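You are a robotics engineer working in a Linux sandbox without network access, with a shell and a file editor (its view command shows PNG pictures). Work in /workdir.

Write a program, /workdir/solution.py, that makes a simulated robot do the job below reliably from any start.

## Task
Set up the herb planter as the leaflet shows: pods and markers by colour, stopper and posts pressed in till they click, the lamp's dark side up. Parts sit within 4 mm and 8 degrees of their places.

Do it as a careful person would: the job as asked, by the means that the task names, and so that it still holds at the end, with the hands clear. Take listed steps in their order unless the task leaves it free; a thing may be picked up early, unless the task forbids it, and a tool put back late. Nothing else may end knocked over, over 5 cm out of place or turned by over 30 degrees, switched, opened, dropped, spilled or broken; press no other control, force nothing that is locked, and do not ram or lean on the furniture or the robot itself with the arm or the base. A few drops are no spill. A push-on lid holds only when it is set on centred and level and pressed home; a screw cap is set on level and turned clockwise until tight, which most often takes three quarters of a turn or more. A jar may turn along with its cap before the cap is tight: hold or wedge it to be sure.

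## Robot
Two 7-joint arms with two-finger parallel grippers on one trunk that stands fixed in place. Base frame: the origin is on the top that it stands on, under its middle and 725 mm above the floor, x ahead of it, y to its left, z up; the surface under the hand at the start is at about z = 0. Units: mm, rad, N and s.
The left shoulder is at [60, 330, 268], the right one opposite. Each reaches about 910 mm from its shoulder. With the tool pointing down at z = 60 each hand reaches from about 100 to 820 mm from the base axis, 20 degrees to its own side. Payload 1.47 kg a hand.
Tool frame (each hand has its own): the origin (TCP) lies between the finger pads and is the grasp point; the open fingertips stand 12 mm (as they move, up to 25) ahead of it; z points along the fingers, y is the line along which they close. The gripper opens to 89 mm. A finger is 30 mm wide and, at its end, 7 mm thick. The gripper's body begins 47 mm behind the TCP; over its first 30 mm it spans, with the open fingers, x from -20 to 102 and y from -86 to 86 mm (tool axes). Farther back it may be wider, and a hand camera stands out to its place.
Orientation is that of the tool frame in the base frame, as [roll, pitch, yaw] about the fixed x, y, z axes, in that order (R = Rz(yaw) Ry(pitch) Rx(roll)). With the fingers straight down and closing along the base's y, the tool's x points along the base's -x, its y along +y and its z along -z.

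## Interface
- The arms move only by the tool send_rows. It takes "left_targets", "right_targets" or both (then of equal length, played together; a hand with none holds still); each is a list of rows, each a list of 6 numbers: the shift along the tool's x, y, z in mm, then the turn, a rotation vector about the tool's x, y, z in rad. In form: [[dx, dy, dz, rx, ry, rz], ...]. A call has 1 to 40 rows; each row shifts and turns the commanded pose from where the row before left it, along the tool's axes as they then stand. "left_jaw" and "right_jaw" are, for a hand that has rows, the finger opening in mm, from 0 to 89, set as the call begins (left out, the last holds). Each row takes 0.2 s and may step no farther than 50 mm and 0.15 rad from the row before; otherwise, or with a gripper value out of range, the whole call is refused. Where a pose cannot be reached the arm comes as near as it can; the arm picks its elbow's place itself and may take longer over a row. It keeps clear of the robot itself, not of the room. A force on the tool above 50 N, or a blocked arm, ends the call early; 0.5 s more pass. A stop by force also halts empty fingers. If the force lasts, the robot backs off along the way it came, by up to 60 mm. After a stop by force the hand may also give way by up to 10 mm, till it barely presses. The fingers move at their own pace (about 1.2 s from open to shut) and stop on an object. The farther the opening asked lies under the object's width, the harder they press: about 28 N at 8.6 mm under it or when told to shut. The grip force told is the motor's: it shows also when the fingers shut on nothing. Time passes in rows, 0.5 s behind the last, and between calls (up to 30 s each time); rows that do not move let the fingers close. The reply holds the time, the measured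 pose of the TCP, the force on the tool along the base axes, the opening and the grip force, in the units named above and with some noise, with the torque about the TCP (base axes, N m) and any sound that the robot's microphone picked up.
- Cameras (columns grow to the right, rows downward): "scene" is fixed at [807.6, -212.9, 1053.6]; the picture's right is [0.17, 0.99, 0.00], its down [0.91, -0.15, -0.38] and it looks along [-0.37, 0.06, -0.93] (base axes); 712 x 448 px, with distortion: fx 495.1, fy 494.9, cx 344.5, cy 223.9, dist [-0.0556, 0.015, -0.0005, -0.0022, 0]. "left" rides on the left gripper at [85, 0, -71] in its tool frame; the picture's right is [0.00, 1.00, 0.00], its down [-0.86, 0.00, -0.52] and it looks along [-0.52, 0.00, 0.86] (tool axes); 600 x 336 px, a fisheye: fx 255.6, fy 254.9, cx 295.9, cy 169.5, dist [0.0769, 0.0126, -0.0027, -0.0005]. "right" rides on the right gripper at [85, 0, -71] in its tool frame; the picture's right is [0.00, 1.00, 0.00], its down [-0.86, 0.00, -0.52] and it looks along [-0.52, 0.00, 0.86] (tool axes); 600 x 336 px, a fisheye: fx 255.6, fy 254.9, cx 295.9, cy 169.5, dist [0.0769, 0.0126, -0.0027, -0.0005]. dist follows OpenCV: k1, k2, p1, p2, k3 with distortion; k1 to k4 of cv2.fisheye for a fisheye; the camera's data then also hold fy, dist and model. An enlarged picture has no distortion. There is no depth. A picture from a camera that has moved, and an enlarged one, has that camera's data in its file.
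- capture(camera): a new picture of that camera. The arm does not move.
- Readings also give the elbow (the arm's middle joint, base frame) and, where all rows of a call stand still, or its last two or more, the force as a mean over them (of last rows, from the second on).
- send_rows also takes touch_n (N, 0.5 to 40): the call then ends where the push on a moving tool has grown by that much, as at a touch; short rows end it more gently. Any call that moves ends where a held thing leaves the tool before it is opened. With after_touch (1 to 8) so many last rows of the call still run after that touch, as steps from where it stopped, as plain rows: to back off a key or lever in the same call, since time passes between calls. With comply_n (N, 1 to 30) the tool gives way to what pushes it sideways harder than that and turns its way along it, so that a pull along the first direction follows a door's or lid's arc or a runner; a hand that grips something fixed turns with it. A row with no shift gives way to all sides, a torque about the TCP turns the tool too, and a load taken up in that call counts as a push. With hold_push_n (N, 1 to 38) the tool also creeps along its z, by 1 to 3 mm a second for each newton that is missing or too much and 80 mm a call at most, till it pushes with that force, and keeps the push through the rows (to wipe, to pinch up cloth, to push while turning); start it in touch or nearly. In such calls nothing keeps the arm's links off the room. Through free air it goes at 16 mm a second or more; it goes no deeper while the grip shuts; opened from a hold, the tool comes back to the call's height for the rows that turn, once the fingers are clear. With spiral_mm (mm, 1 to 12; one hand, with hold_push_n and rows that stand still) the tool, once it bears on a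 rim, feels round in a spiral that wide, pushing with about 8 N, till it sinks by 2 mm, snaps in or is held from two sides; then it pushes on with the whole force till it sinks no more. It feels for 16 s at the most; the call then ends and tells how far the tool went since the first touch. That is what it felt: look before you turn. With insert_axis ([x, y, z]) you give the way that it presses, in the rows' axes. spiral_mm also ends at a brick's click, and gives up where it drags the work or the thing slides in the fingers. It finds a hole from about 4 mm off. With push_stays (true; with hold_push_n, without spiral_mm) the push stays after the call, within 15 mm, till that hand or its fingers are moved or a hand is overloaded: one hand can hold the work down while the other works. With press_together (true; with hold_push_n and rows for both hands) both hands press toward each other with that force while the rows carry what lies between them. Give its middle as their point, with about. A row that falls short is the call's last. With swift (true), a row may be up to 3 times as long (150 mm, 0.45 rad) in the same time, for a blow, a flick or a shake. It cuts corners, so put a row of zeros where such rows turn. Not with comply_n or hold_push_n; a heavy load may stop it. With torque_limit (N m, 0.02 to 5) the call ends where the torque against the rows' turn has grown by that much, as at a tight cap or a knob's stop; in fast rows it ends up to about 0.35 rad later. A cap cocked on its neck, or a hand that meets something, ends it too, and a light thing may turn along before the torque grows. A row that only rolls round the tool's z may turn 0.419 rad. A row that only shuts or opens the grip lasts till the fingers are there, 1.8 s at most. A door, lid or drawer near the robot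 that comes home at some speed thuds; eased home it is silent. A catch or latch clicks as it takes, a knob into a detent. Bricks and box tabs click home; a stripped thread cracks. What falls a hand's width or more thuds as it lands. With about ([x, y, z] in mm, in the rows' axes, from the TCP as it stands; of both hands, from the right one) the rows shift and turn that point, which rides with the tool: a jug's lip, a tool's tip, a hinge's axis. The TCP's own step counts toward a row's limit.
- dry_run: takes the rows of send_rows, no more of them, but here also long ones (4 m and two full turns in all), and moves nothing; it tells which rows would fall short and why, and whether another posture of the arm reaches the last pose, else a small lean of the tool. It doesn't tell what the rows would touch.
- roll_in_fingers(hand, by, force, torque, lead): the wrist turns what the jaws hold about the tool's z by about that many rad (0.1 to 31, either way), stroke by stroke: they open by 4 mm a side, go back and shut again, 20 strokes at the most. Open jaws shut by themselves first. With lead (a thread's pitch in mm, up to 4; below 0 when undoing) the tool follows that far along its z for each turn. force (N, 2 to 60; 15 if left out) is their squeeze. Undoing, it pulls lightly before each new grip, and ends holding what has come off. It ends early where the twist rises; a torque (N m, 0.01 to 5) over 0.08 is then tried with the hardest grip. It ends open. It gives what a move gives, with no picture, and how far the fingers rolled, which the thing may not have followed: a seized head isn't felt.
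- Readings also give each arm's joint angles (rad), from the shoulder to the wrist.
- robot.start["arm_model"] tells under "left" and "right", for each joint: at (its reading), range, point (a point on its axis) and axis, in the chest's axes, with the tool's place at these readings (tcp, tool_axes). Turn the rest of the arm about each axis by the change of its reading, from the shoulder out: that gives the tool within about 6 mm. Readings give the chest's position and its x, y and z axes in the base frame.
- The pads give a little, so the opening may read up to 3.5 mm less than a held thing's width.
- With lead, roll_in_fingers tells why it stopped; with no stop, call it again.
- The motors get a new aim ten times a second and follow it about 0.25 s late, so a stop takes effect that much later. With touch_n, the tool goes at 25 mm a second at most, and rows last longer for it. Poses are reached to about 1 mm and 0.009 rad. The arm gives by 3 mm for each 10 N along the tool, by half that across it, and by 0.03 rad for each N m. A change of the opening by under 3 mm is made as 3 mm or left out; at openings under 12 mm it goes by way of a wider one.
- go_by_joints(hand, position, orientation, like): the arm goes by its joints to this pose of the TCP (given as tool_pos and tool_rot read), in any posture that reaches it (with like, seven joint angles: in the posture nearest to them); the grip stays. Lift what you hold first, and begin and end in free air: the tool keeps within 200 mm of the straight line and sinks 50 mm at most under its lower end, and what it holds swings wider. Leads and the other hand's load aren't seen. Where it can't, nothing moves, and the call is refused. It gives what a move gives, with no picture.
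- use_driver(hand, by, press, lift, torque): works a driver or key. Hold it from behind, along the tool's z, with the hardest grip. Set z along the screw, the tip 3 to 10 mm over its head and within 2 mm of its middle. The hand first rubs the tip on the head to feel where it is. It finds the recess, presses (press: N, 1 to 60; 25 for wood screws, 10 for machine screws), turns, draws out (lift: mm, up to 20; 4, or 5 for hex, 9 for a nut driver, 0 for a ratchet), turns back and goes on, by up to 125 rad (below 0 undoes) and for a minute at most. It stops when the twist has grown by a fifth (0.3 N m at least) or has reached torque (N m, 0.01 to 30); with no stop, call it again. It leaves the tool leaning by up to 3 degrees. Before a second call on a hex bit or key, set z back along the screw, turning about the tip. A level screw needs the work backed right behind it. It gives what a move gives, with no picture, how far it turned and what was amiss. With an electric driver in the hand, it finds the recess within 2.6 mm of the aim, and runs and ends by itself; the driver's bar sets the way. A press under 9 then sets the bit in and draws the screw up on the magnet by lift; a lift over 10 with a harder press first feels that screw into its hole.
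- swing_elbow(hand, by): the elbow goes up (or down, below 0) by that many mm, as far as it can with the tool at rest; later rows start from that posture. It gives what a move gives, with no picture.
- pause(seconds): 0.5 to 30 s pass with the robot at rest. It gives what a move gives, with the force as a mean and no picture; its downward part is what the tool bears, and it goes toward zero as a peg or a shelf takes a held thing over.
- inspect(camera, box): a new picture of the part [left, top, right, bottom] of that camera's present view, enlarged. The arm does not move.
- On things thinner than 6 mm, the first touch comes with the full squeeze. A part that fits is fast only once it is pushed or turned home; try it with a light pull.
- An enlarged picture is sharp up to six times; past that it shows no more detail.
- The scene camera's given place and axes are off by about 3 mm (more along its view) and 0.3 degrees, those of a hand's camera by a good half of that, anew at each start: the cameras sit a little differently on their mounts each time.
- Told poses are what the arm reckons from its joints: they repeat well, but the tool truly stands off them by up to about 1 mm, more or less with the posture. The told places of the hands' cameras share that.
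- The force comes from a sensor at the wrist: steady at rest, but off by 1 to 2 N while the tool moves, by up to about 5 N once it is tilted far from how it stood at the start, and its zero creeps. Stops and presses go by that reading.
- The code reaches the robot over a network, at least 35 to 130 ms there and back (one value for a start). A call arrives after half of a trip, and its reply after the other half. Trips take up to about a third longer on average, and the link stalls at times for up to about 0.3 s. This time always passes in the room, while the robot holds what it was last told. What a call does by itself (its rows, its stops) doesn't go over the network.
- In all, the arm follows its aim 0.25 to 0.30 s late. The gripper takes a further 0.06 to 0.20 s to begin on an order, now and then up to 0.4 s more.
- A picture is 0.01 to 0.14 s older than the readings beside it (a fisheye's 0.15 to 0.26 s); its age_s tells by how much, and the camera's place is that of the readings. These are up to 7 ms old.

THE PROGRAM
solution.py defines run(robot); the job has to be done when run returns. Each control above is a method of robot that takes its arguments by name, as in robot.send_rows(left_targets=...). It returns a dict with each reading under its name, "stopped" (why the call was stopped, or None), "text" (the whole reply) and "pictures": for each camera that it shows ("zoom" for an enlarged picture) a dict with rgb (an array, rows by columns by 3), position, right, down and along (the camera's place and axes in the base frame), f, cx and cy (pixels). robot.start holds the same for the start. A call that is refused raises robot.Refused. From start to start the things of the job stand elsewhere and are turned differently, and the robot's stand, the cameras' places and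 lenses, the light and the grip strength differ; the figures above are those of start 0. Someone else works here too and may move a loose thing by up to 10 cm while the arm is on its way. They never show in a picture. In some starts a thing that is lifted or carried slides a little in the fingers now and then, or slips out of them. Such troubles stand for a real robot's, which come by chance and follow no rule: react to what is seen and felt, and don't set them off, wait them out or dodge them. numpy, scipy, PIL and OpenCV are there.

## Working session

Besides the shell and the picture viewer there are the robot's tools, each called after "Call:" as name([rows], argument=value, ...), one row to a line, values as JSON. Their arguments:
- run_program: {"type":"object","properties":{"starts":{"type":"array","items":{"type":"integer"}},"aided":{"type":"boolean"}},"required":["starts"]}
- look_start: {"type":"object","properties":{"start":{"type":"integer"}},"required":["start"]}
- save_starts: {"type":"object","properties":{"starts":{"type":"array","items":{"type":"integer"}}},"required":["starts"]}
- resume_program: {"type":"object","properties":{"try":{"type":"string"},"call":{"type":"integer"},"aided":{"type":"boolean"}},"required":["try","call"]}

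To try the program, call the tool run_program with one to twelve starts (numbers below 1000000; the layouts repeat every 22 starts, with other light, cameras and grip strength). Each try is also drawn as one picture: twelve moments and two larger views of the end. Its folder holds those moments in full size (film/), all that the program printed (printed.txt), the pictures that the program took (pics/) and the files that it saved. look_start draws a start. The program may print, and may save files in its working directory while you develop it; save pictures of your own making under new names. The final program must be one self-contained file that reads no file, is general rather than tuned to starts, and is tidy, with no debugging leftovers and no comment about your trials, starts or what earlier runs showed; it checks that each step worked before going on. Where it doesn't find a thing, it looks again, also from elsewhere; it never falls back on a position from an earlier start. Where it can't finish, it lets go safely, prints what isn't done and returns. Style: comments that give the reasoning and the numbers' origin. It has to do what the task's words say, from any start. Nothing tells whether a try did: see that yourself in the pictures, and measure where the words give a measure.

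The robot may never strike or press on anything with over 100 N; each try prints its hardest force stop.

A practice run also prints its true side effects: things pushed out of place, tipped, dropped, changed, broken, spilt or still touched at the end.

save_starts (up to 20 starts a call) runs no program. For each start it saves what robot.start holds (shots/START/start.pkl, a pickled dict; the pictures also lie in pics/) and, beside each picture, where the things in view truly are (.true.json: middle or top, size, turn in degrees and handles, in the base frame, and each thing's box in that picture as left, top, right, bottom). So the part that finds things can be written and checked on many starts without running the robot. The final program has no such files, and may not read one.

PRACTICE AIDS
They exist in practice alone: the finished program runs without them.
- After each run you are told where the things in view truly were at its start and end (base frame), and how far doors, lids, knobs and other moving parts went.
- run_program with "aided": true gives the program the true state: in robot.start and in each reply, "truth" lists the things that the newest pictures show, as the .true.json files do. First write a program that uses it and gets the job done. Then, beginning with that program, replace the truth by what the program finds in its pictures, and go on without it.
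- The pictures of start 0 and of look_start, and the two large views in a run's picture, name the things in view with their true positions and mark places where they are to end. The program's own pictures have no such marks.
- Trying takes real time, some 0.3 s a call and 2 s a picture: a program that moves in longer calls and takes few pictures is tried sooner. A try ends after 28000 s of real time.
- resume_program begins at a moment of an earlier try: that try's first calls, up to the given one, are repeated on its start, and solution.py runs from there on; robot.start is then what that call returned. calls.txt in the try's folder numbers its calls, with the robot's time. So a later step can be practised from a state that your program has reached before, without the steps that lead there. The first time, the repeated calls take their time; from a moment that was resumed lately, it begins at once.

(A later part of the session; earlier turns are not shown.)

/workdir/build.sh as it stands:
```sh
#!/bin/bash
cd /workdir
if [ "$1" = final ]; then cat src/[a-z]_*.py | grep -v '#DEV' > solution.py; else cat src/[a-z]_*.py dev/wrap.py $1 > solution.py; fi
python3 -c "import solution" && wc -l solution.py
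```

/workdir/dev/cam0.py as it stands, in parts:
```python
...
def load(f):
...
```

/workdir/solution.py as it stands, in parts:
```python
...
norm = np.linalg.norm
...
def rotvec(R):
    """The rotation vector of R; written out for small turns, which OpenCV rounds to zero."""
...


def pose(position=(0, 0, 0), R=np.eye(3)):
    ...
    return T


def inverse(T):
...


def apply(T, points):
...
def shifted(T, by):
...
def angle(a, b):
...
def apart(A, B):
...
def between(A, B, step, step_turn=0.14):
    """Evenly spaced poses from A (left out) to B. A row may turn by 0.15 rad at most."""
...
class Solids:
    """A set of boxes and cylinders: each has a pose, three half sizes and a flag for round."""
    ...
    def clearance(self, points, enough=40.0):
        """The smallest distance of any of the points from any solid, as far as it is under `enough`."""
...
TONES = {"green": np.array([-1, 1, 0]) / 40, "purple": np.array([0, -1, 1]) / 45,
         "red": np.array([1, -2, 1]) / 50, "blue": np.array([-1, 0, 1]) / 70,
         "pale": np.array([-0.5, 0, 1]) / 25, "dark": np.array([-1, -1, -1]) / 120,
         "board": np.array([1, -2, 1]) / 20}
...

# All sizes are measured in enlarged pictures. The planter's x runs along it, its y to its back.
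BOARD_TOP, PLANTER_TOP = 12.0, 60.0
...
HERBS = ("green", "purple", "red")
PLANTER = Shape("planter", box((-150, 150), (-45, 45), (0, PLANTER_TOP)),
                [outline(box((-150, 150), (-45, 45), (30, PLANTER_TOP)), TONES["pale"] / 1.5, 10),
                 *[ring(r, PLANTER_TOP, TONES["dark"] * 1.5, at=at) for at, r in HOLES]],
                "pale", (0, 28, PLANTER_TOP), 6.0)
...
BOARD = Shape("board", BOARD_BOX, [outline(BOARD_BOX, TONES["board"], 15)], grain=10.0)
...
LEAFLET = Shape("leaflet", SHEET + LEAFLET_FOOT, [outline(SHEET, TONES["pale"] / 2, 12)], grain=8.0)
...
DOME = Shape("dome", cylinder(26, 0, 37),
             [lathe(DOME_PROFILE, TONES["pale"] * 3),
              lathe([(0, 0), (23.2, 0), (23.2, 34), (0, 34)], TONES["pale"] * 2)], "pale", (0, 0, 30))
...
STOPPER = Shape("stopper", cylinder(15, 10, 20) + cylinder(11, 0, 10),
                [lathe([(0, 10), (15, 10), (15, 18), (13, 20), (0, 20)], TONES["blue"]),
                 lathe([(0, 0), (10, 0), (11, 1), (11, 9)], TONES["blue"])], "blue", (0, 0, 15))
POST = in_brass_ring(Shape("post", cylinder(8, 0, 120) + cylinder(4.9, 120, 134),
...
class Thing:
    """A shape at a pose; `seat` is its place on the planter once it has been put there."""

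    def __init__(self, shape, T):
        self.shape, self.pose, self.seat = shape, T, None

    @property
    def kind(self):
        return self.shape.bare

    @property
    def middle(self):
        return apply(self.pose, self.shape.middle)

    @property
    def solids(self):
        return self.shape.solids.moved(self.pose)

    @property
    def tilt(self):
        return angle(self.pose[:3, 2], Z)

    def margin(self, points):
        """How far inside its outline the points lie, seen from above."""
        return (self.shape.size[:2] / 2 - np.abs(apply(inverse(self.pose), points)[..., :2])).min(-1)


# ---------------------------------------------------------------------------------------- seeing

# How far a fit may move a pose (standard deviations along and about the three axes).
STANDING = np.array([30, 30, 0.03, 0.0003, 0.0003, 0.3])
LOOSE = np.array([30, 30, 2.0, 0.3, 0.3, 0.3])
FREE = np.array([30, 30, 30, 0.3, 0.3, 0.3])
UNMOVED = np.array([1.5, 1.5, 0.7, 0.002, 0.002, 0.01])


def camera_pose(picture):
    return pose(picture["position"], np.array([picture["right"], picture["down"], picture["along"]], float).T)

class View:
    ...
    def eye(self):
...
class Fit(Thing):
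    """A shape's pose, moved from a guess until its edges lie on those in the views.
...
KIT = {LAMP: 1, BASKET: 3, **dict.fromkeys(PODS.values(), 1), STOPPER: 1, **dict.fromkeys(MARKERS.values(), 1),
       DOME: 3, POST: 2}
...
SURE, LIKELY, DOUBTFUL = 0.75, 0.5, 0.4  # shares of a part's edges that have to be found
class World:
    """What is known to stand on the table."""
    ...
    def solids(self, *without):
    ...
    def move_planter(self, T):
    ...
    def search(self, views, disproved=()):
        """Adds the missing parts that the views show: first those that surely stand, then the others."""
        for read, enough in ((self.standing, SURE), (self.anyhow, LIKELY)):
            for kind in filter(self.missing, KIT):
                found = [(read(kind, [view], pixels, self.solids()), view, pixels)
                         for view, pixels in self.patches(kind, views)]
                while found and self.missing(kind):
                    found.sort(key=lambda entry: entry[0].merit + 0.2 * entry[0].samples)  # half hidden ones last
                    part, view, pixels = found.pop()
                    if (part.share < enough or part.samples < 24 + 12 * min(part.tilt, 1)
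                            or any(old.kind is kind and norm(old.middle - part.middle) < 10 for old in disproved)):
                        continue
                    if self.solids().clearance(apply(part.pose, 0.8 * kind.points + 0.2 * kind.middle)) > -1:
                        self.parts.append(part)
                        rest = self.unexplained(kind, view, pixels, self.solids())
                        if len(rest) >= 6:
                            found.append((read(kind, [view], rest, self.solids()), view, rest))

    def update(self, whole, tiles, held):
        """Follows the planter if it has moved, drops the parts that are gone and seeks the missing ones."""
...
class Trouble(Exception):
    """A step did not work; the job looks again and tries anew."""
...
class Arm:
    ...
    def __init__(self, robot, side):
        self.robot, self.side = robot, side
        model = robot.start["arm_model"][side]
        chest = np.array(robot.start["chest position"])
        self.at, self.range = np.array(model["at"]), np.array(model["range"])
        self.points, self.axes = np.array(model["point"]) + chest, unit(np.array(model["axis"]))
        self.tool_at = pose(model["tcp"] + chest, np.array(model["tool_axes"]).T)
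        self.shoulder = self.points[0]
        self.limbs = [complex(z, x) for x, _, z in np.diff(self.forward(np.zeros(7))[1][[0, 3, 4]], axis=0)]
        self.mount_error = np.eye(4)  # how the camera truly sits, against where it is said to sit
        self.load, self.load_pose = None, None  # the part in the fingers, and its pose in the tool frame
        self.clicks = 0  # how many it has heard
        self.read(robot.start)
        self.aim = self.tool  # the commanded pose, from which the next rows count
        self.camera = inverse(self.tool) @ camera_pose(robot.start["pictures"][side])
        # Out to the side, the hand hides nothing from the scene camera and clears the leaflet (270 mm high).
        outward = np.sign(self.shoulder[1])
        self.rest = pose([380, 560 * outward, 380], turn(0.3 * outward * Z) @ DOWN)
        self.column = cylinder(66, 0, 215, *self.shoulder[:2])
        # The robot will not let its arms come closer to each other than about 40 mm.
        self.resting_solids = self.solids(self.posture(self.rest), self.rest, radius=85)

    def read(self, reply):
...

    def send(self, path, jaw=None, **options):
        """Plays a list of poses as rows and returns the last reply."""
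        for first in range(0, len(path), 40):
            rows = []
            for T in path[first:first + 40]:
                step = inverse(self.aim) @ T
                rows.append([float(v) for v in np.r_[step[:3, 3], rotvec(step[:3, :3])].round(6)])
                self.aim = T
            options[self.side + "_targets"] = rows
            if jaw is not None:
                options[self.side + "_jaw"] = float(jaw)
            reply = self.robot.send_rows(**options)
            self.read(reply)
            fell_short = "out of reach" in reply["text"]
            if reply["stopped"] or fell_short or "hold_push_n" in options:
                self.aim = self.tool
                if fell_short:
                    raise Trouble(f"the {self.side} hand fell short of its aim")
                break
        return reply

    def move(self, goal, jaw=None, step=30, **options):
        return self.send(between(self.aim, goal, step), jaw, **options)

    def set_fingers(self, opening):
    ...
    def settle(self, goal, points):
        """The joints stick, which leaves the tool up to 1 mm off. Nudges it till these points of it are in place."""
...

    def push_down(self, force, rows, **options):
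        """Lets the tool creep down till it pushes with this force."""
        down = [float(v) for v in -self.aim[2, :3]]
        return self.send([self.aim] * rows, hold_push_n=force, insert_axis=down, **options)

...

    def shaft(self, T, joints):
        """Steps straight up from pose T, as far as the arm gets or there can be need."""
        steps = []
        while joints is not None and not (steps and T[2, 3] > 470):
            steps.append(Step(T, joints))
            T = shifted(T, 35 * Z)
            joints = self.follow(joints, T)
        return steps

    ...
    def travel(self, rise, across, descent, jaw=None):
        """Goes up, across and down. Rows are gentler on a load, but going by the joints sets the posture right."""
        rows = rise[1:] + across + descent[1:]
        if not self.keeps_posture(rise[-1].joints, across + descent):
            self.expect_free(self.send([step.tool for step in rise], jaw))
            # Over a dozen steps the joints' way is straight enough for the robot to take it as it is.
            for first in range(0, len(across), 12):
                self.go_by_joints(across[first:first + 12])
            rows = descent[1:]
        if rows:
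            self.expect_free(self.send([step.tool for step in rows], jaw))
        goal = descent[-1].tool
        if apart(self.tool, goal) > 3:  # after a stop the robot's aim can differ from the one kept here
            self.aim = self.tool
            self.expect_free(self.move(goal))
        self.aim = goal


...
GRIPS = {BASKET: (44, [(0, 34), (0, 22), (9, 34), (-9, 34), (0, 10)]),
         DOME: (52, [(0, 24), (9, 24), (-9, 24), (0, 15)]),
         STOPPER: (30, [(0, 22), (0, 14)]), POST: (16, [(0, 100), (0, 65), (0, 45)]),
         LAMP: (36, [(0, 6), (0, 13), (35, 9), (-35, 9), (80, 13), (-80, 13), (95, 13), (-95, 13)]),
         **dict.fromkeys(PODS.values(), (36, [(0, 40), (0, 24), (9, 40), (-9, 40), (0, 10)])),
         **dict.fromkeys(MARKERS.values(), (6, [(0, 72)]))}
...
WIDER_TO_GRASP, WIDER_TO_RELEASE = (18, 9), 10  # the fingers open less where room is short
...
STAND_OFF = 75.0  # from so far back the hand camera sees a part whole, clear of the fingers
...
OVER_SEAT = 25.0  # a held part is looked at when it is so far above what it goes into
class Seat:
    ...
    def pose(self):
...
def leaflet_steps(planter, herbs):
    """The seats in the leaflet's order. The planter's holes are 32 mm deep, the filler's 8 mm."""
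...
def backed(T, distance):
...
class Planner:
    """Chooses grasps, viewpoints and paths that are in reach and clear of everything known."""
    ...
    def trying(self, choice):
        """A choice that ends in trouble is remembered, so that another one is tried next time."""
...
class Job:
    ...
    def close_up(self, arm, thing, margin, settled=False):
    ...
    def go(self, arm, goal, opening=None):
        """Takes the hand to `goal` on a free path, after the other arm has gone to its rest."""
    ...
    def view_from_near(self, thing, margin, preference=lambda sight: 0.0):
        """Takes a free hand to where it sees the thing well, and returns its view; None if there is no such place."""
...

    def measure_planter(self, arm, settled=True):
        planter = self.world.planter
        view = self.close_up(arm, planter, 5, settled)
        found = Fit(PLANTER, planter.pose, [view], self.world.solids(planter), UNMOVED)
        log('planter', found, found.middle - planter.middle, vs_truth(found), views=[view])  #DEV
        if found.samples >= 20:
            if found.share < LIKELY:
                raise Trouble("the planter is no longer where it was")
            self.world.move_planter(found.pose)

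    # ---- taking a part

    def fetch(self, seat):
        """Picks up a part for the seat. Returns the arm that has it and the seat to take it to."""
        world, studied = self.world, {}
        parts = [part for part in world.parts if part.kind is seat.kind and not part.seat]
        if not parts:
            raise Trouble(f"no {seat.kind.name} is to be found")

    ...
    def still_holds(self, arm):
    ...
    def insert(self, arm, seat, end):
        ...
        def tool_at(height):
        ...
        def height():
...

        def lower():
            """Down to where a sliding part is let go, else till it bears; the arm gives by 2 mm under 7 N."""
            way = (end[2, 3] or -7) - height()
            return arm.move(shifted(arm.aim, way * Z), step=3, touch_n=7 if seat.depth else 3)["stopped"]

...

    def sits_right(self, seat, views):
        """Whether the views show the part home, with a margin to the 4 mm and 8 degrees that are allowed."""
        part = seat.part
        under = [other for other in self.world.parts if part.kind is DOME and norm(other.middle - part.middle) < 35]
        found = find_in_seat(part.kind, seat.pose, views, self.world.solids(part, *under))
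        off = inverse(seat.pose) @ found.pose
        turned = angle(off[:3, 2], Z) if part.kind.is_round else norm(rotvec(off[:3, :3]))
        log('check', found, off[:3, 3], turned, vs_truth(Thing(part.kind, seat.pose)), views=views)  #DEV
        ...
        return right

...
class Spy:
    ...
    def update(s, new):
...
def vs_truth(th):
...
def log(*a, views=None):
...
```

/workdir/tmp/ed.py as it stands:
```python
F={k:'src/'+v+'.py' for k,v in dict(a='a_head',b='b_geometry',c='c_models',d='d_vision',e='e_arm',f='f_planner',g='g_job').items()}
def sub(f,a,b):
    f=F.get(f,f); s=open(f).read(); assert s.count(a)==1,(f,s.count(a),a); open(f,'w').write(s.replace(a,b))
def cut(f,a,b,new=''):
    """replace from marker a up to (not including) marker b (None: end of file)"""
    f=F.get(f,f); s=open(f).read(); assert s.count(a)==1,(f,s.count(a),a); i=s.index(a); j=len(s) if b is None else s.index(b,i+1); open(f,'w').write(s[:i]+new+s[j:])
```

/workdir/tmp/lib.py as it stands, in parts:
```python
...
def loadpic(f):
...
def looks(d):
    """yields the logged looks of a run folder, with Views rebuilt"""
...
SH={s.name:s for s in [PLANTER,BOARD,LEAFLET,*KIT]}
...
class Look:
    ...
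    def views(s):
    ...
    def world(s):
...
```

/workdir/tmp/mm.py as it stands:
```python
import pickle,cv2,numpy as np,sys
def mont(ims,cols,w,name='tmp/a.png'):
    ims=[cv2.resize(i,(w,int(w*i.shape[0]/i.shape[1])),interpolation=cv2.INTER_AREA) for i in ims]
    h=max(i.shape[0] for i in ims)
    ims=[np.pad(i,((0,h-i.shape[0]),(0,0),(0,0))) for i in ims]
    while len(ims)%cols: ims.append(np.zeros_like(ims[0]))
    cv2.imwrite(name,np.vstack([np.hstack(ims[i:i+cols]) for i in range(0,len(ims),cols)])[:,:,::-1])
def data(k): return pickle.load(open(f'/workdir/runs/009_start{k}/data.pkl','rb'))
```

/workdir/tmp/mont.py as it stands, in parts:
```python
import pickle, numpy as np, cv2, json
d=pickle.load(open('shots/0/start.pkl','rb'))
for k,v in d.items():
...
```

```bash
cd /workdir && grep -A14 "===== dome" runs/016_start119/log.txt | grep "down\|spiral\|check" | cut -c1-150; grep "TRUTH MOVED" runs/016_start119/log.txt | tail -3; echo -- 118; sed -n '/===== lamp/,$p' runs/016_start118/log.txt | cut -c1-170 | head -16; echo -- 111;  sed -n '/===== green marker/,$p' runs/016_start111/log.txt | grep -v sweep | cut -c1-220 | head -12; echo -- 110;  grep -B5 -A4 "TROUBLE row 1" runs/016_start110/log.txt | cut -c1-200;  grep -B3 -A5 "TROUBLE the post" runs/016_start110/log.txt | cut -c1-200; grep -h refused runs/016*/log.txt
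```

```text
288 389s down 0.00 -0.75 True [-0.1 -0.3 0.7] T[ 0.7 -0.9 -0.6] tilt 0/0
294 394s check s0.97/52 [-0.47 -0.57 -0.36] 0.00 T[ 0.2 -0.7 0. ] tilt 0/0
325 436s down 0.00 -0.38 True [-0.1 -0.1 1.2] T[ 0.9 -0.5 -0.7] tilt 0/0
331 441s check s0.95/59 [-0.32 -0.64 -0.21] 0.01 T[ 0.5 -0.5 -0.4] tilt 0/0
355 472s down 0.00 10.93 True [-0.5 -0.3 -0.3] T[ 0.9 -0.4 -0.4] tilt 0/1
357 492s spiral -0.69 [-3.3 -5.8 5.8] [ 2.93 2.17 -0.67]
365 499s check s0.89/60 [-1.19 -0.88 -0.23] 0.01 T[1.4 0.4 1.7] tilt 0/10
357 492s TRUTH MOVED seed basket [511.0, -98.0, 62.0] -> [508.0, -97.0, 62.0] 0
357 492s TRUTH MOVED red seed pod [512.0, -97.0, 68.0] -> [509.0, -97.0, 68.0] 0
-- 118
461 619s ===== lamp
461 619s plan right 0.02 [403.75 -74.7 72.26] [ 0. -0. -1.] 54 direct
465 624s measure lamp s0.95/170 moved [-0.51 -0.86 0. ] T[-0.8 -0.6 -0.8] tilt 0/0 dyaw -0.5
472 632s last s0.99/122 [-0.03 0. 0.26]
473 633s grip 36.00 27.70 [0.7 0. 0.1]
477 638s load s0.90/113 change 1.25 was T[ 0.4 -0. 1.7] tilt 0/0 dyaw 0.3 now T[0.1 0. 1.6] tilt 0/0 dyaw 0.2
478 638s planter s0.92/11 [-0.04 0. -0. ] T[-0.1 0. 0.8] tilt 0/0 dyaw -0.6
483 644s down 0.00 4.62 True [-0.1 0.3 0.9] T[-1. -0.6 4.6] tilt 1/0 dyaw -0.3
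485 651s >> the right tool went since the first touch: [-2.0, -1.6, 0.2]|stopped in row 2 (right hand): it sank and bears again, or is held from two sides; the commanded 
485 651s spiral 5.02 [ 4. 1.4 -1.4] [-1.8 1.29 5.02]
488 671s >> the right tool went since the first touch: [7.9, 2.3, 0.7]
488 671s TRUTH MOVED seed basket [534.0, -148.0, 62.0] -> [536.0, -146.0, 62.0] 1
488 671s TRUTH MOVED purple seed pod [537.0, -78.0, 68.0] -> [540.0, -78.0, 68.0] 1
488 671s TRUTH MOVED seedling dome [536.0, -78.0, 91.0] -> [540.0, -78.0, 91.0] 1
488 671s TRUTH MOVED purple herb marker [495.0, -42.0, 80.0] -> [500.0, -40.0, 81.0] 4
488 671s TRUTH MOVED seed basket [538.0, -8.0, 62.0] -> [542.0, -6.0, 62.0] 1
-- 111
285 390s ===== green marker
285 390s plan right 0.28 [242.6 -9.74 98.67] [-0. -0. -1.] 24 direct
290 399s measure green marker s0.70/85 moved [0.47 0.7 0. ] T[ 0.1 1. -0. ] tilt 0/0 dyaw 0.7
294 404s last s0.73/85 [ 0.13 -0.62 0.14]
295 406s grip 5.90 27.00 [-0.1 0.4 0.9]
296 407s >> stopped in row 3 (right hand): the held thing left the tool; the commanded pose is now the measured one
296 407s TROUBLE the green marker did not come up
311 415s again MISSED green herb marker [243.0, -10.0, 52.0]; post [304. -90. 79.] t0.0; missing green marker
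352 489s POSTURE [ 0.39 0.02 0.04 1.72 -0.01 1.06 -1.23] [ 0.67 0.02 -0.23 1.73 -0.01 1.05 -1.23]
378 523s ===== green marker
378 523s TROUBLE no green marker is to be found
391 528s again MISSED green herb marker [243.0, -10.0, 52.0]; post [304. -90. 79.] t0.0; missing green marker
-- 110
463 576s >> heard: snap
463 576s press 38 -0.51 [-2.9 -0.7 36.6] T[0.7 0.4 0.2] tilt 1/0
467 581s check s0.61/34 [-0.31 1.03 0.11] 0.00 T[0.5 0.5 0.7] tilt 0/0
467 581s ===== post
467 581s plan right 0.33 [ 239.11 -114.02 126.48] [-0.16 -0.2 -0.97] 34 direct
467 581s TROUBLE row 1 steps farther than a row can; nothing moved
480 587s again MISSED lamp post [502.0, -389.0, 79.0]; post [ 237. -117. 79.] t0.0; post [ 274. -264. 67.] t0.0
480 587s ===== post
480 587s plan right 0.68 [ 240.29 -115.65 126.48] [-0.24 -0.09 -0.97] 34 direct
486 596s measure post s0.66/93 moved [ 0.24 0.05 -0. ] T[-265.1 272. -0. ] tilt 0/0
508 624s ===== post
508 624s plan left 0.79 [ 273.53 -264.04 114.99] [-0. 0. -1.] 34 direct
517 639s measure post s0.26/26 moved [-28.4 -22.6 0. ] T[-256.9 102.4 -12. ] tilt 0/0
517 639s TROUBLE the post is no longer where it was
531 646s again post [ 560. -267. 107.] t0.0
531 646s ===== post
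531 646s plan right 0.52 [ 501.79 -388.73 126.99] [-0. -0. -1.] 34 direct
536 657s measure post s0.62/93 moved [-0.25 -0.34 -0. ] T[-0.5 -0.1 -0. ] tilt 0/0
540 662s last s0.62/93 [ 0.4 0.09 -0.33]
155 211s refused 12 [ 756.29 -148.87 207.42] [ 0.37 0.51 -0.11 1.68 -1.31 0.36 0.44]
155 211s refused 6 [ 775.27 -219.92 195.43] [ 0.13 0.6 -0.15 1.6 -1.63 -0.16 0.98]
177 261s refused 12 [565.27 -88.44 161.09] [ 0.03 0.51 -0.02 2.05 -1.53 -0.82 0.59]
132 199s refused 9 [462.76 245.6 175.39] [-0.34 0.04 -0. 2.51 -1.8 -0.72 0.86]
189 245s refused 12 [675.96 459.83 176.14] [-0.24 0.3 0.01 2.06 -0.5 0.2 0.99]
190 247s refused 6 [675.96 459.83 176.14] [-0.24 0.3 0.01 2.06 -0.5 0.2 0.99]
```

```bash
cd /workdir && python3 tmp/show.py 4 400 016_112:411:28 016_112:423:28 016_112:434:28 016_112:607:28  016_119:365:42 016_119:365:42:x 016_119:331:42:x
```

```text
(no output)
```

View /workdir/tmp/o.png

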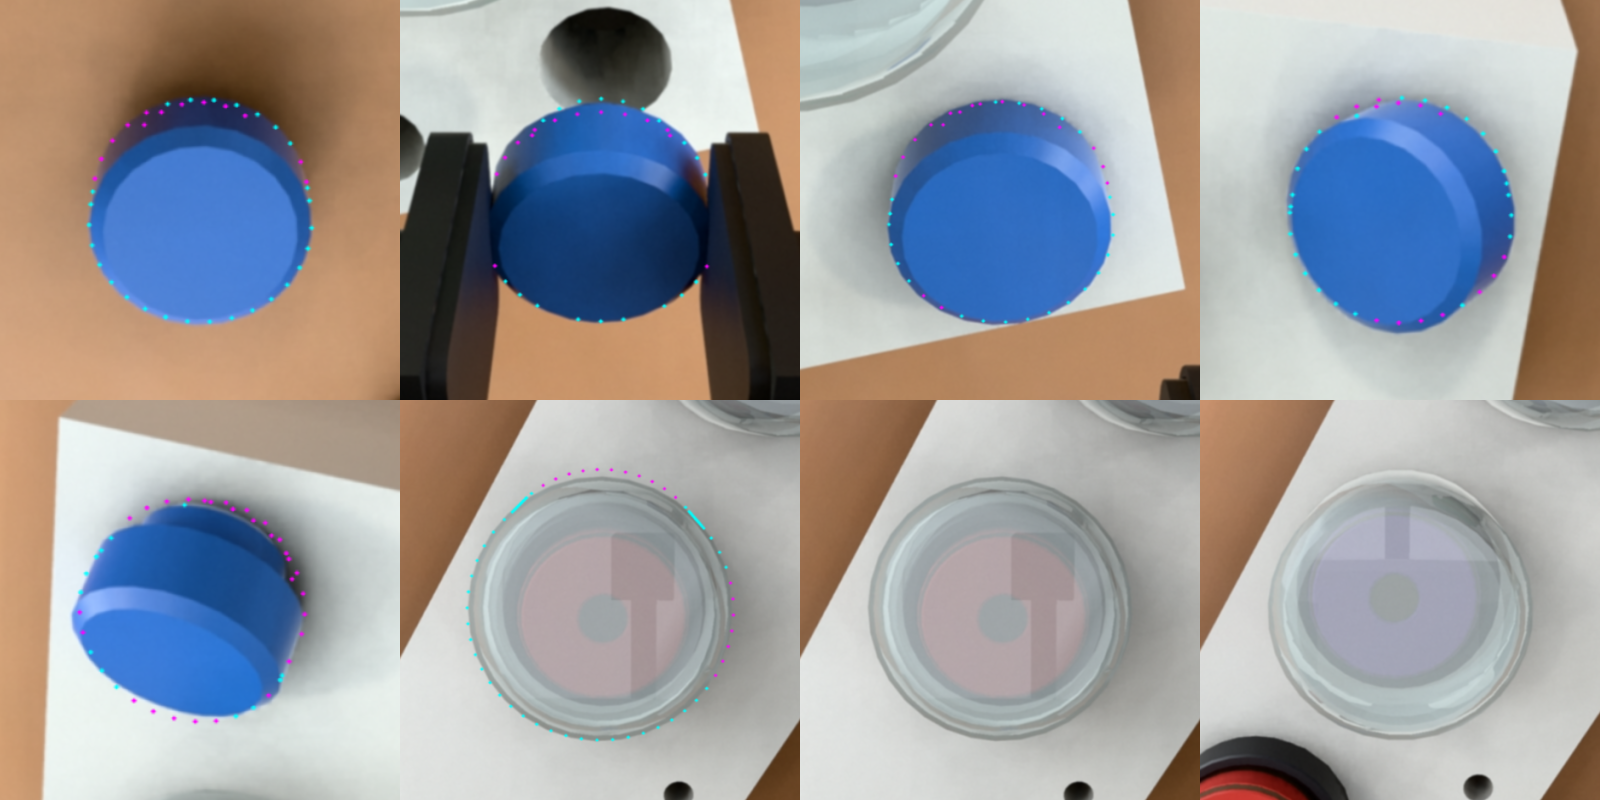

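```bash
cd /workdir && cat > tmp/e1.py <<'E'
exec(open('tmp/ed.py').read())
cut('e','    def send(self, path','    def move(self','''    def send(self, path, jaw=None, **options):
        """Plays a list of poses as rows, 40 to a call, and returns the last reply."""
        path = [T for A, B in zip([self.aim, *path], path) for T in between(A, B, 49, 0.149)]
        for first in range(0, len(path), 40):
            poses = path[first:first + 40]
            steps = [inverse(A) @ B for A, B in zip([self.aim, *poses], poses)]
            options[self.side + "_targets"] = [np.r_[T[:3, 3], rotvec(T[:3, :3])].round(6).tolist() for T in steps]
            if jaw is not None:
                options[self.side + "_jaw"] = float(jaw)
            reply = self.robot.send_rows(**options)
            self.read(reply)
            fell_short = "out of reach" in reply["text"]
            self.aim = self.tool if reply["stopped"] or fell_short else poses[-1]
            if fell_short:
                raise Trouble(f"the {self.side} hand fell short of its aim")
            if reply["stopped"]:
                break
        return reply

''')
cut('e','    def push_down(self','    def shaft(self','''    @property
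    def push(self):
        return self.force - self.idle_force

    def nudge(self, up):
        """Under load the arm bends outward, which would jam a part or drag the planter; so the aim gives way."""
        return self.move(shifted(self.aim, 0.2 * self.push * [1, 1, 0] + up * Z))

    def press_till_click(self):
        """A push fit takes up to 35 N. The arm gives by 0.3 mm for each newton, and stops at 50 N."""
        clicks = self.clicks
        for _ in range(36):
            if self.clicks > clicks or norm(self.push) > 42 or self.nudge(-min(2, 0.3 * (45 - self.push[2])))["stopped"]:
                break
            log('   nudge', self.tool[:3, 3], self.push)  #DEV
        self.ease_off()

    def ease_off(self):
        """Takes the push away, so that the arm does not spring when the fingers open."""
        for _ in range(12):
            if self.push[2] < 2 and norm(self.push[:2]) < 2:
                break
            self.nudge(np.clip(0.3 * self.push[2], 0, 3))
            log('   ease', self.tool[:3, 3], self.push)  #DEV
        self.aim = self.tool

    def feel_for_hole(self):
        self.send([self.aim] * 2, hold_push_n=8, spiral_mm=4, insert_axis=(-self.aim[2, :3]).tolist())
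        self.aim = self.tool
        self.ease_off()

''')
sub('e','''        self.aim = goal
''','''        self.aim, self.idle_force = goal, self.force
''')
sub('e','''        self.camera = inverse''','''        self.idle_force = self.force  # what the sensor last read in free air
        self.camera = inverse''')
cut('g','        def lower():','    def sits_right(','''        def line_up(height):
            arm.move(tool_at(height), step=10)
            arm.settle(tool_at(height), apply(arm.load_pose, np.outer([-0.45, 0.45], part.kind.size * X)))

        def lower():
            """Down to where a sliding part is let go, else till it bears; the arm gives by 2 mm under 7 N."""
            way = (end[2, 3] or -7) - height()
            return arm.move(shifted(arm.aim, way * Z), step=3, touch_n=7 if seat.depth else 3)["stopped"]

        def caught():
            """A part that bears when it is over half way in is home, and has only slid in the fingers."""
            return height() > max(0.45 * seat.depth or 8, end[2, 3] + 2.5)

        on_planter = seat.on is self.world.planter
        if on_planter:
            self.measure_planter([self.close_up(arm, seat.on, 5, settled=True)])
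        line_up(seat.depth + 5)
        bears = lower()
        log('down', end[2, 3], height(), bears is not None, arm.force, vs_truth(part))  #DEV
        for _ in range(1 + (part.kind is DOME)):  # a dome can catch twice, on the pod and on the basket
            if seat.depth and caught() and self.still_holds(arm):
                arm.feel_for_hole()
                log('spiral', height(), arm.force, (inverse(seat.pose) @ part.pose)[:3, 3])  #DEV
                if part.kind is DOME and not caught():  # let go off centre, it tips into the well
                    line_up(4)
                bears = lower()
        try:
            if self.still_holds(arm):
                if on_planter:
                    self.measure_planter([self.close_up(arm, seat.on, 5, settled=True)])
                if not (bears or end[2, 3]) or caught() and height() > seat.depth - 11:
                    raise Trouble(f"the {part.kind.name} does not go in")
                if seat.clicks and arm.clicks == clicks:
                    arm.press_till_click()
                    log('press', height(), arm.force, vs_truth(part))  #DEV
        except Trouble:
            arm.move(tool_at(seat.depth + OVER_SEAT), step=10)
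            raise
        seat.awaits_click = seat.clicks and arm.clicks == clicks
        arm.load, part.pose = None, seat.pose
        if on_planter:
            part.seat, seat.part = seat, part
        arm.set_fingers(GRIPS[part.kind][0] + WIDER_TO_RELEASE)
        arm.move(backed(arm.aim, STAND_OFF), step=20)

    def press(self, seat):
        """Presses on the part in the seat with shut fingers: till it clicks, or just lightly to free a jam.

        Tells whether its top was found as low as it should be.
        """
        choice = self.planner.press(seat)
        if not choice.arm:
            raise Trouble(f"no way to press the {seat.kind.name}")
        arm, clicks = choice.arm, choice.arm.clicks
        with self.planner.trying(choice):
            self.go(arm, shifted(choice.tool, (seat.depth + 10) * Z), 0)
            arm.set_fingers(0)
            arm.move(shifted(choice.tool, -3 * Z), step=3, touch_n=6)
            low_enough = apart(arm.tool, choice.tool) < 4
            if seat.awaits_click and low_enough and arm.clicks == clicks:
                arm.press_till_click()
            log('fingerpress', arm.tool[2, 3] - choice.tool[2, 3], arm.force)  #DEV
            arm.move(shifted(choice.tool, STAND_OFF * Z), step=20)
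        seat.awaits_click &= arm.clicks == clicks
        return low_enough

''')
cut('g','    def measure_planter(self','    # ---- taking a part','''    def measure_planter(self, views):
        """The planter is light, and each part that goes in may shift it a little."""
        planter = self.world.planter
        found = Fit(PLANTER, planter.pose, views, self.world.solids(planter), UNMOVED)
        log('planter', found, found.middle - planter.middle, vs_truth(found), views=views)  #DEV
        if found.samples >= 20:
            if found.share < LIKELY:
                raise Trouble("the planter is no longer where it was")
            self.world.move_planter(found.pose)

''')
sub('d','if self.solids().clearance(apply(part.pose, 0.8 * kind.points + 0.2 * kind.middle)) > -1:','''core = apply(part.pose, 0.8 * kind.points + 0.2 * kind.middle)
                    if all(other.solids.clearance(core) > -1 for other in (self.planter, self.leaflet, *self.parts)):''')
sub('c','(13, 20), (0, 20)], TONES["blue"]),','(13, 20), (0, 20)], TONES["blue"] * 1.5),')
sub('c','(11, 1), (11, 9)], TONES["blue"])]','(11, 1), (11, 9)], TONES["blue"] * 1.5)]')
E
python3 tmp/e1.py
cat > tmp/resume.py <<'E'
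# usage: resume.py 016_119 CALL body.py  -> builds solution.py with the world of the last look before CALL
from lib import *
import base64,os
d='runs/'+sys.argv[1].replace('_','_start'); n=int(sys.argv[2]); L=[l for l in looks(d) if l.n<=n]; l=L[-1].L
mount={}
for x in L[::-1]:
    v=x.views()[-1]; k='scene' if v.eye[2]>800 else min(x.L['arms'],key=lambda a:norm(a[1][:3,3]-v.eye))[0]
    mount.setdefault(k,(inverse(v.told)@v.camera).tolist())
    if len(mount)==3: break
S=dict(things=[(a,b,c.tolist()) for a,b,c in l['things']],table=l['table'].tolist(),holders={k:v.tolist() for k,v in l['holders'].items()},mount=mount,loads=[None if a[2] is None else a[2].tolist() for a in l['arms']])
lens={k:{a:(b if a!='rgb' else np.shape(b)) for a,b in p.items()} for k,p in pickle.load(open('shots/0/start.pkl','rb'))['pictures'].items()}
for k in lens:
    f=glob.glob(f'{d}/pics/000_{k}.json')
    if f: lens[k].update({a:b for a,b in loadpic(f[0][:-4]+'png').items() if a!='rgb'})
lens={k:{a:(b.tolist() if hasattr(b,'tolist') else b) for a,b in p.items()} for k,p in lens.items()}
open('dev/x.py','w').write(f'S={S!r}\nLENS={lens!r}\n'+'''
def resumed(robot):
    pics = {k: dict(p, rgb=np.zeros(p['rgb'], np.uint8)) for k, p in LENS.items()}
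    robot.start = dict(robot.start, pictures=pics)
    job = Job(robot); SH = {s.name: s for s in [PLANTER, BOARD, LEAFLET, *KIT]}
    t = [Thing(SH[a].with_holder if b else SH[a], np.array(c)) for a, b, c in S['things']]
    W = job.world = World(*t[:3], np.array(S['table'])); W.parts = t[3:]; W.empty_holders = Solids(**S['holders'])
    job.planner = Planner(W, job.arms); job.planner.unseen = Solids(); job.steps = leaflet_steps(W.planter, HERBS)
    job.scene_error = np.array(S['mount']['scene'])
    for a, lp in zip(job.arms, S['loads']):
        a.camera = pose([85, 0, -71], np.array([[0, 1, 0], [-.857, 0, -.515], [-.515, 0, .857]]).T); a.mount_error = np.array(S['mount'].get(a.side, np.eye(4)))
        if apart(a.tool, a.rest) < 3: a.aim = a.rest
        if lp and a.squeeze > 8:
            a.load_pose = np.array(lp); a.load = min(W.parts, key=lambda p: apart(p.pose, a.tool @ a.load_pose))
    for s in job.steps:
        for p in W.parts:
            if p.kind is s.kind and apart(p.pose, s.pose) < 3 and p not in [a.load for a in job.arms]: p.seat, s.part, s.awaits_click = s, p, False
    return job
'''+open(sys.argv[3]).read())
os.system('./build.sh dev/x.py')
E
cat > tmp/body.py <<'E'
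def _run(robot):
    job = resumed(robot)
    for s in job.steps[6:9][::-1]:
        seen = []
        for i in range(3):
            v = job.view_from_near(s.part, 25, lambda sight: 3 * max(0, 0.75 - angle(sight, Z)) + sum(3 * max(0.0, 0.9 - angle(sight, o.eye - s.part.middle)) for o in seen))
            seen.append(v); job.sits_right(s, [v])
E
python3 tmp/resume.py 016_119 365 tmp/body.py; ls runs/016_start119/pics | head -4
```

```text
1937 solution.py
000_left.json
000_left.png
000_right.json
000_right.png
```

Call:
resume_program(try="016_start119", call=365, aided=true)

```text
start 119: the program ran to its end; ended at 554 s after 38 calls; force stops 0; side effects: none; picture: runs/019_start119/film.png
truly, at the start (base frame, mm): herb planter middle [552.0, -156.0, 42.0], turned 135.0 degrees; seed basket middle [676.0, -563.0, 22.0], turned 147.0 degrees; green seed pod middle [668.0, -371.0, 36.0], turned 135.0 degrees; seedling dome middle [589.0, -8.0, 27.0], turned -147.0 degrees; green herb marker middle [245.0, -38.0, 52.0], turned 135.0 degrees; seed basket middle [768.0, -366.0, 34.0], turned -158.0 degrees; purple seed pod middle [361.0, -64.0, 36.0], turned 135.0 degrees; seedling dome middle [649.0, -65.0, 27.0], turned -57.0 degrees; purple herb marker middle [332.0, 49.0, 52.0], turned 135.0 degrees; seed basket middle [377.0, -301.0, 22.0], turned 135.0 degrees; red seed pod middle [704.0, -332.0, 36.0], turned 121.0 degrees; seedling dome middle [409.0, 100.0, 31.0], turned 174.0 degrees; red herb marker middle [288.0, 6.0, 52.0], turned 135.0 degrees; grow lamp middle [467.0, -240.0, 59.0], turned 135.0 degrees; filler stopper middle [301.0, -53.0, 22.0], turned 135.0 degrees; lamp post middle [573.0, -389.0, 79.0], turned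 135.0 degrees
truly, at the end (base frame, mm): herb planter middle [551.0, -156.0, 42.0], turned 135.0 degrees; seed basket middle [560.0, -146.0, 62.0], turned -159.0 degrees; green seed pod middle [610.0, -196.0, 68.0], turned 106.0 degrees; seedling dome middle [510.0, -97.0, 90.0], turned 154.0 degrees; green herb marker middle [245.0, -38.0, 52.0], turned 135.0 degrees; seed basket middle [610.0, -196.0, 62.0], turned -148.0 degrees; purple seed pod middle [559.0, -147.0, 68.0], turned 154.0 degrees; seedling dome middle [560.0, -147.0, 91.0], turned -88.0 degrees; purple herb marker middle [332.0, 50.0, 52.0], turned 135.0 degrees; seed basket middle [510.0, -95.0, 62.0], turned 61.0 degrees; red seed pod middle [511.0, -95.0, 68.0], turned 139.0 degrees; seedling dome middle [610.0, -196.0, 91.0], turned 131.0 degrees; red herb marker middle [288.0, 6.0, 52.0], turned 135.0 degrees; grow lamp middle [467.0, -240.0, 59.0], turned 135.0 degrees; filler stopper middle [301.0, -53.0, 22.0], turned 135.0 degrees; lamp post middle [573.0, -389.0, 79.0], turned 135.0 degrees
```

```bash
cd /workdir && cat runs/019_start119/log.txt | cut -c1-300; wc src/*; ls runs | tail -5
```

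```text
5 507s check s0.92/53 [ 1.26 -2.25 -1.22] 0.10 T[ 1.4 -0.6 0.7] tilt 0/7
10 513s check s0.93/56 [ 3.05 -1.32 -0.79] 0.11 T[ 1.4 -0.6 0.7] tilt 0/7
15 519s check s0.83/52 [ 0.77 0.23 -0.25] 0.02 T[ 1.4 -0.6 0.7] tilt 0/7
21 528s check s0.83/52 [-0.26 -0.45 0. ] 0.00 T[ 0.6 -0.4 -0.2] tilt 0/0
24 533s check s0.95/52 [-0.2 -0.89 -0.27] 0.00 T[ 0.6 -0.4 -0.2] tilt 0/0
27 538s check s0.91/53 [-0.1 -0.54 -0.08] 0.01 T[ 0.6 -0.4 -0.2] tilt 0/0
30 542s check s0.90/51 [-0.05 -0.63 -0.06] 0.00 T[-0.2 -1.2 -0.1] tilt 0/0
33 547s check s0.96/53 [-0.41 -0.72 -0.33] 0.01 T[-0.2 -1.2 -0.1] tilt 0/0
38 554s check s0.94/53 [ 0.41 -0.55 -0.22] 0.00 T[-0.2 -1.2 -0.1] tilt 0/0
38 554s END real 47.86 cpu 4.92
   18   132   742 src/a_head.py
  165   780  6083 src/b_geometry.py
  188  1327  9896 src/c_models.py
  429  2989 24240 src/d_vision.py
  273  1864 14564 src/e_arm.py
  307  2206 17049 src/f_planner.py
  451  2547 24031 src/g_job.py
 1831 11845 96605 total
016_start17
016_start3
017_start112
018_start112
019_start119
```

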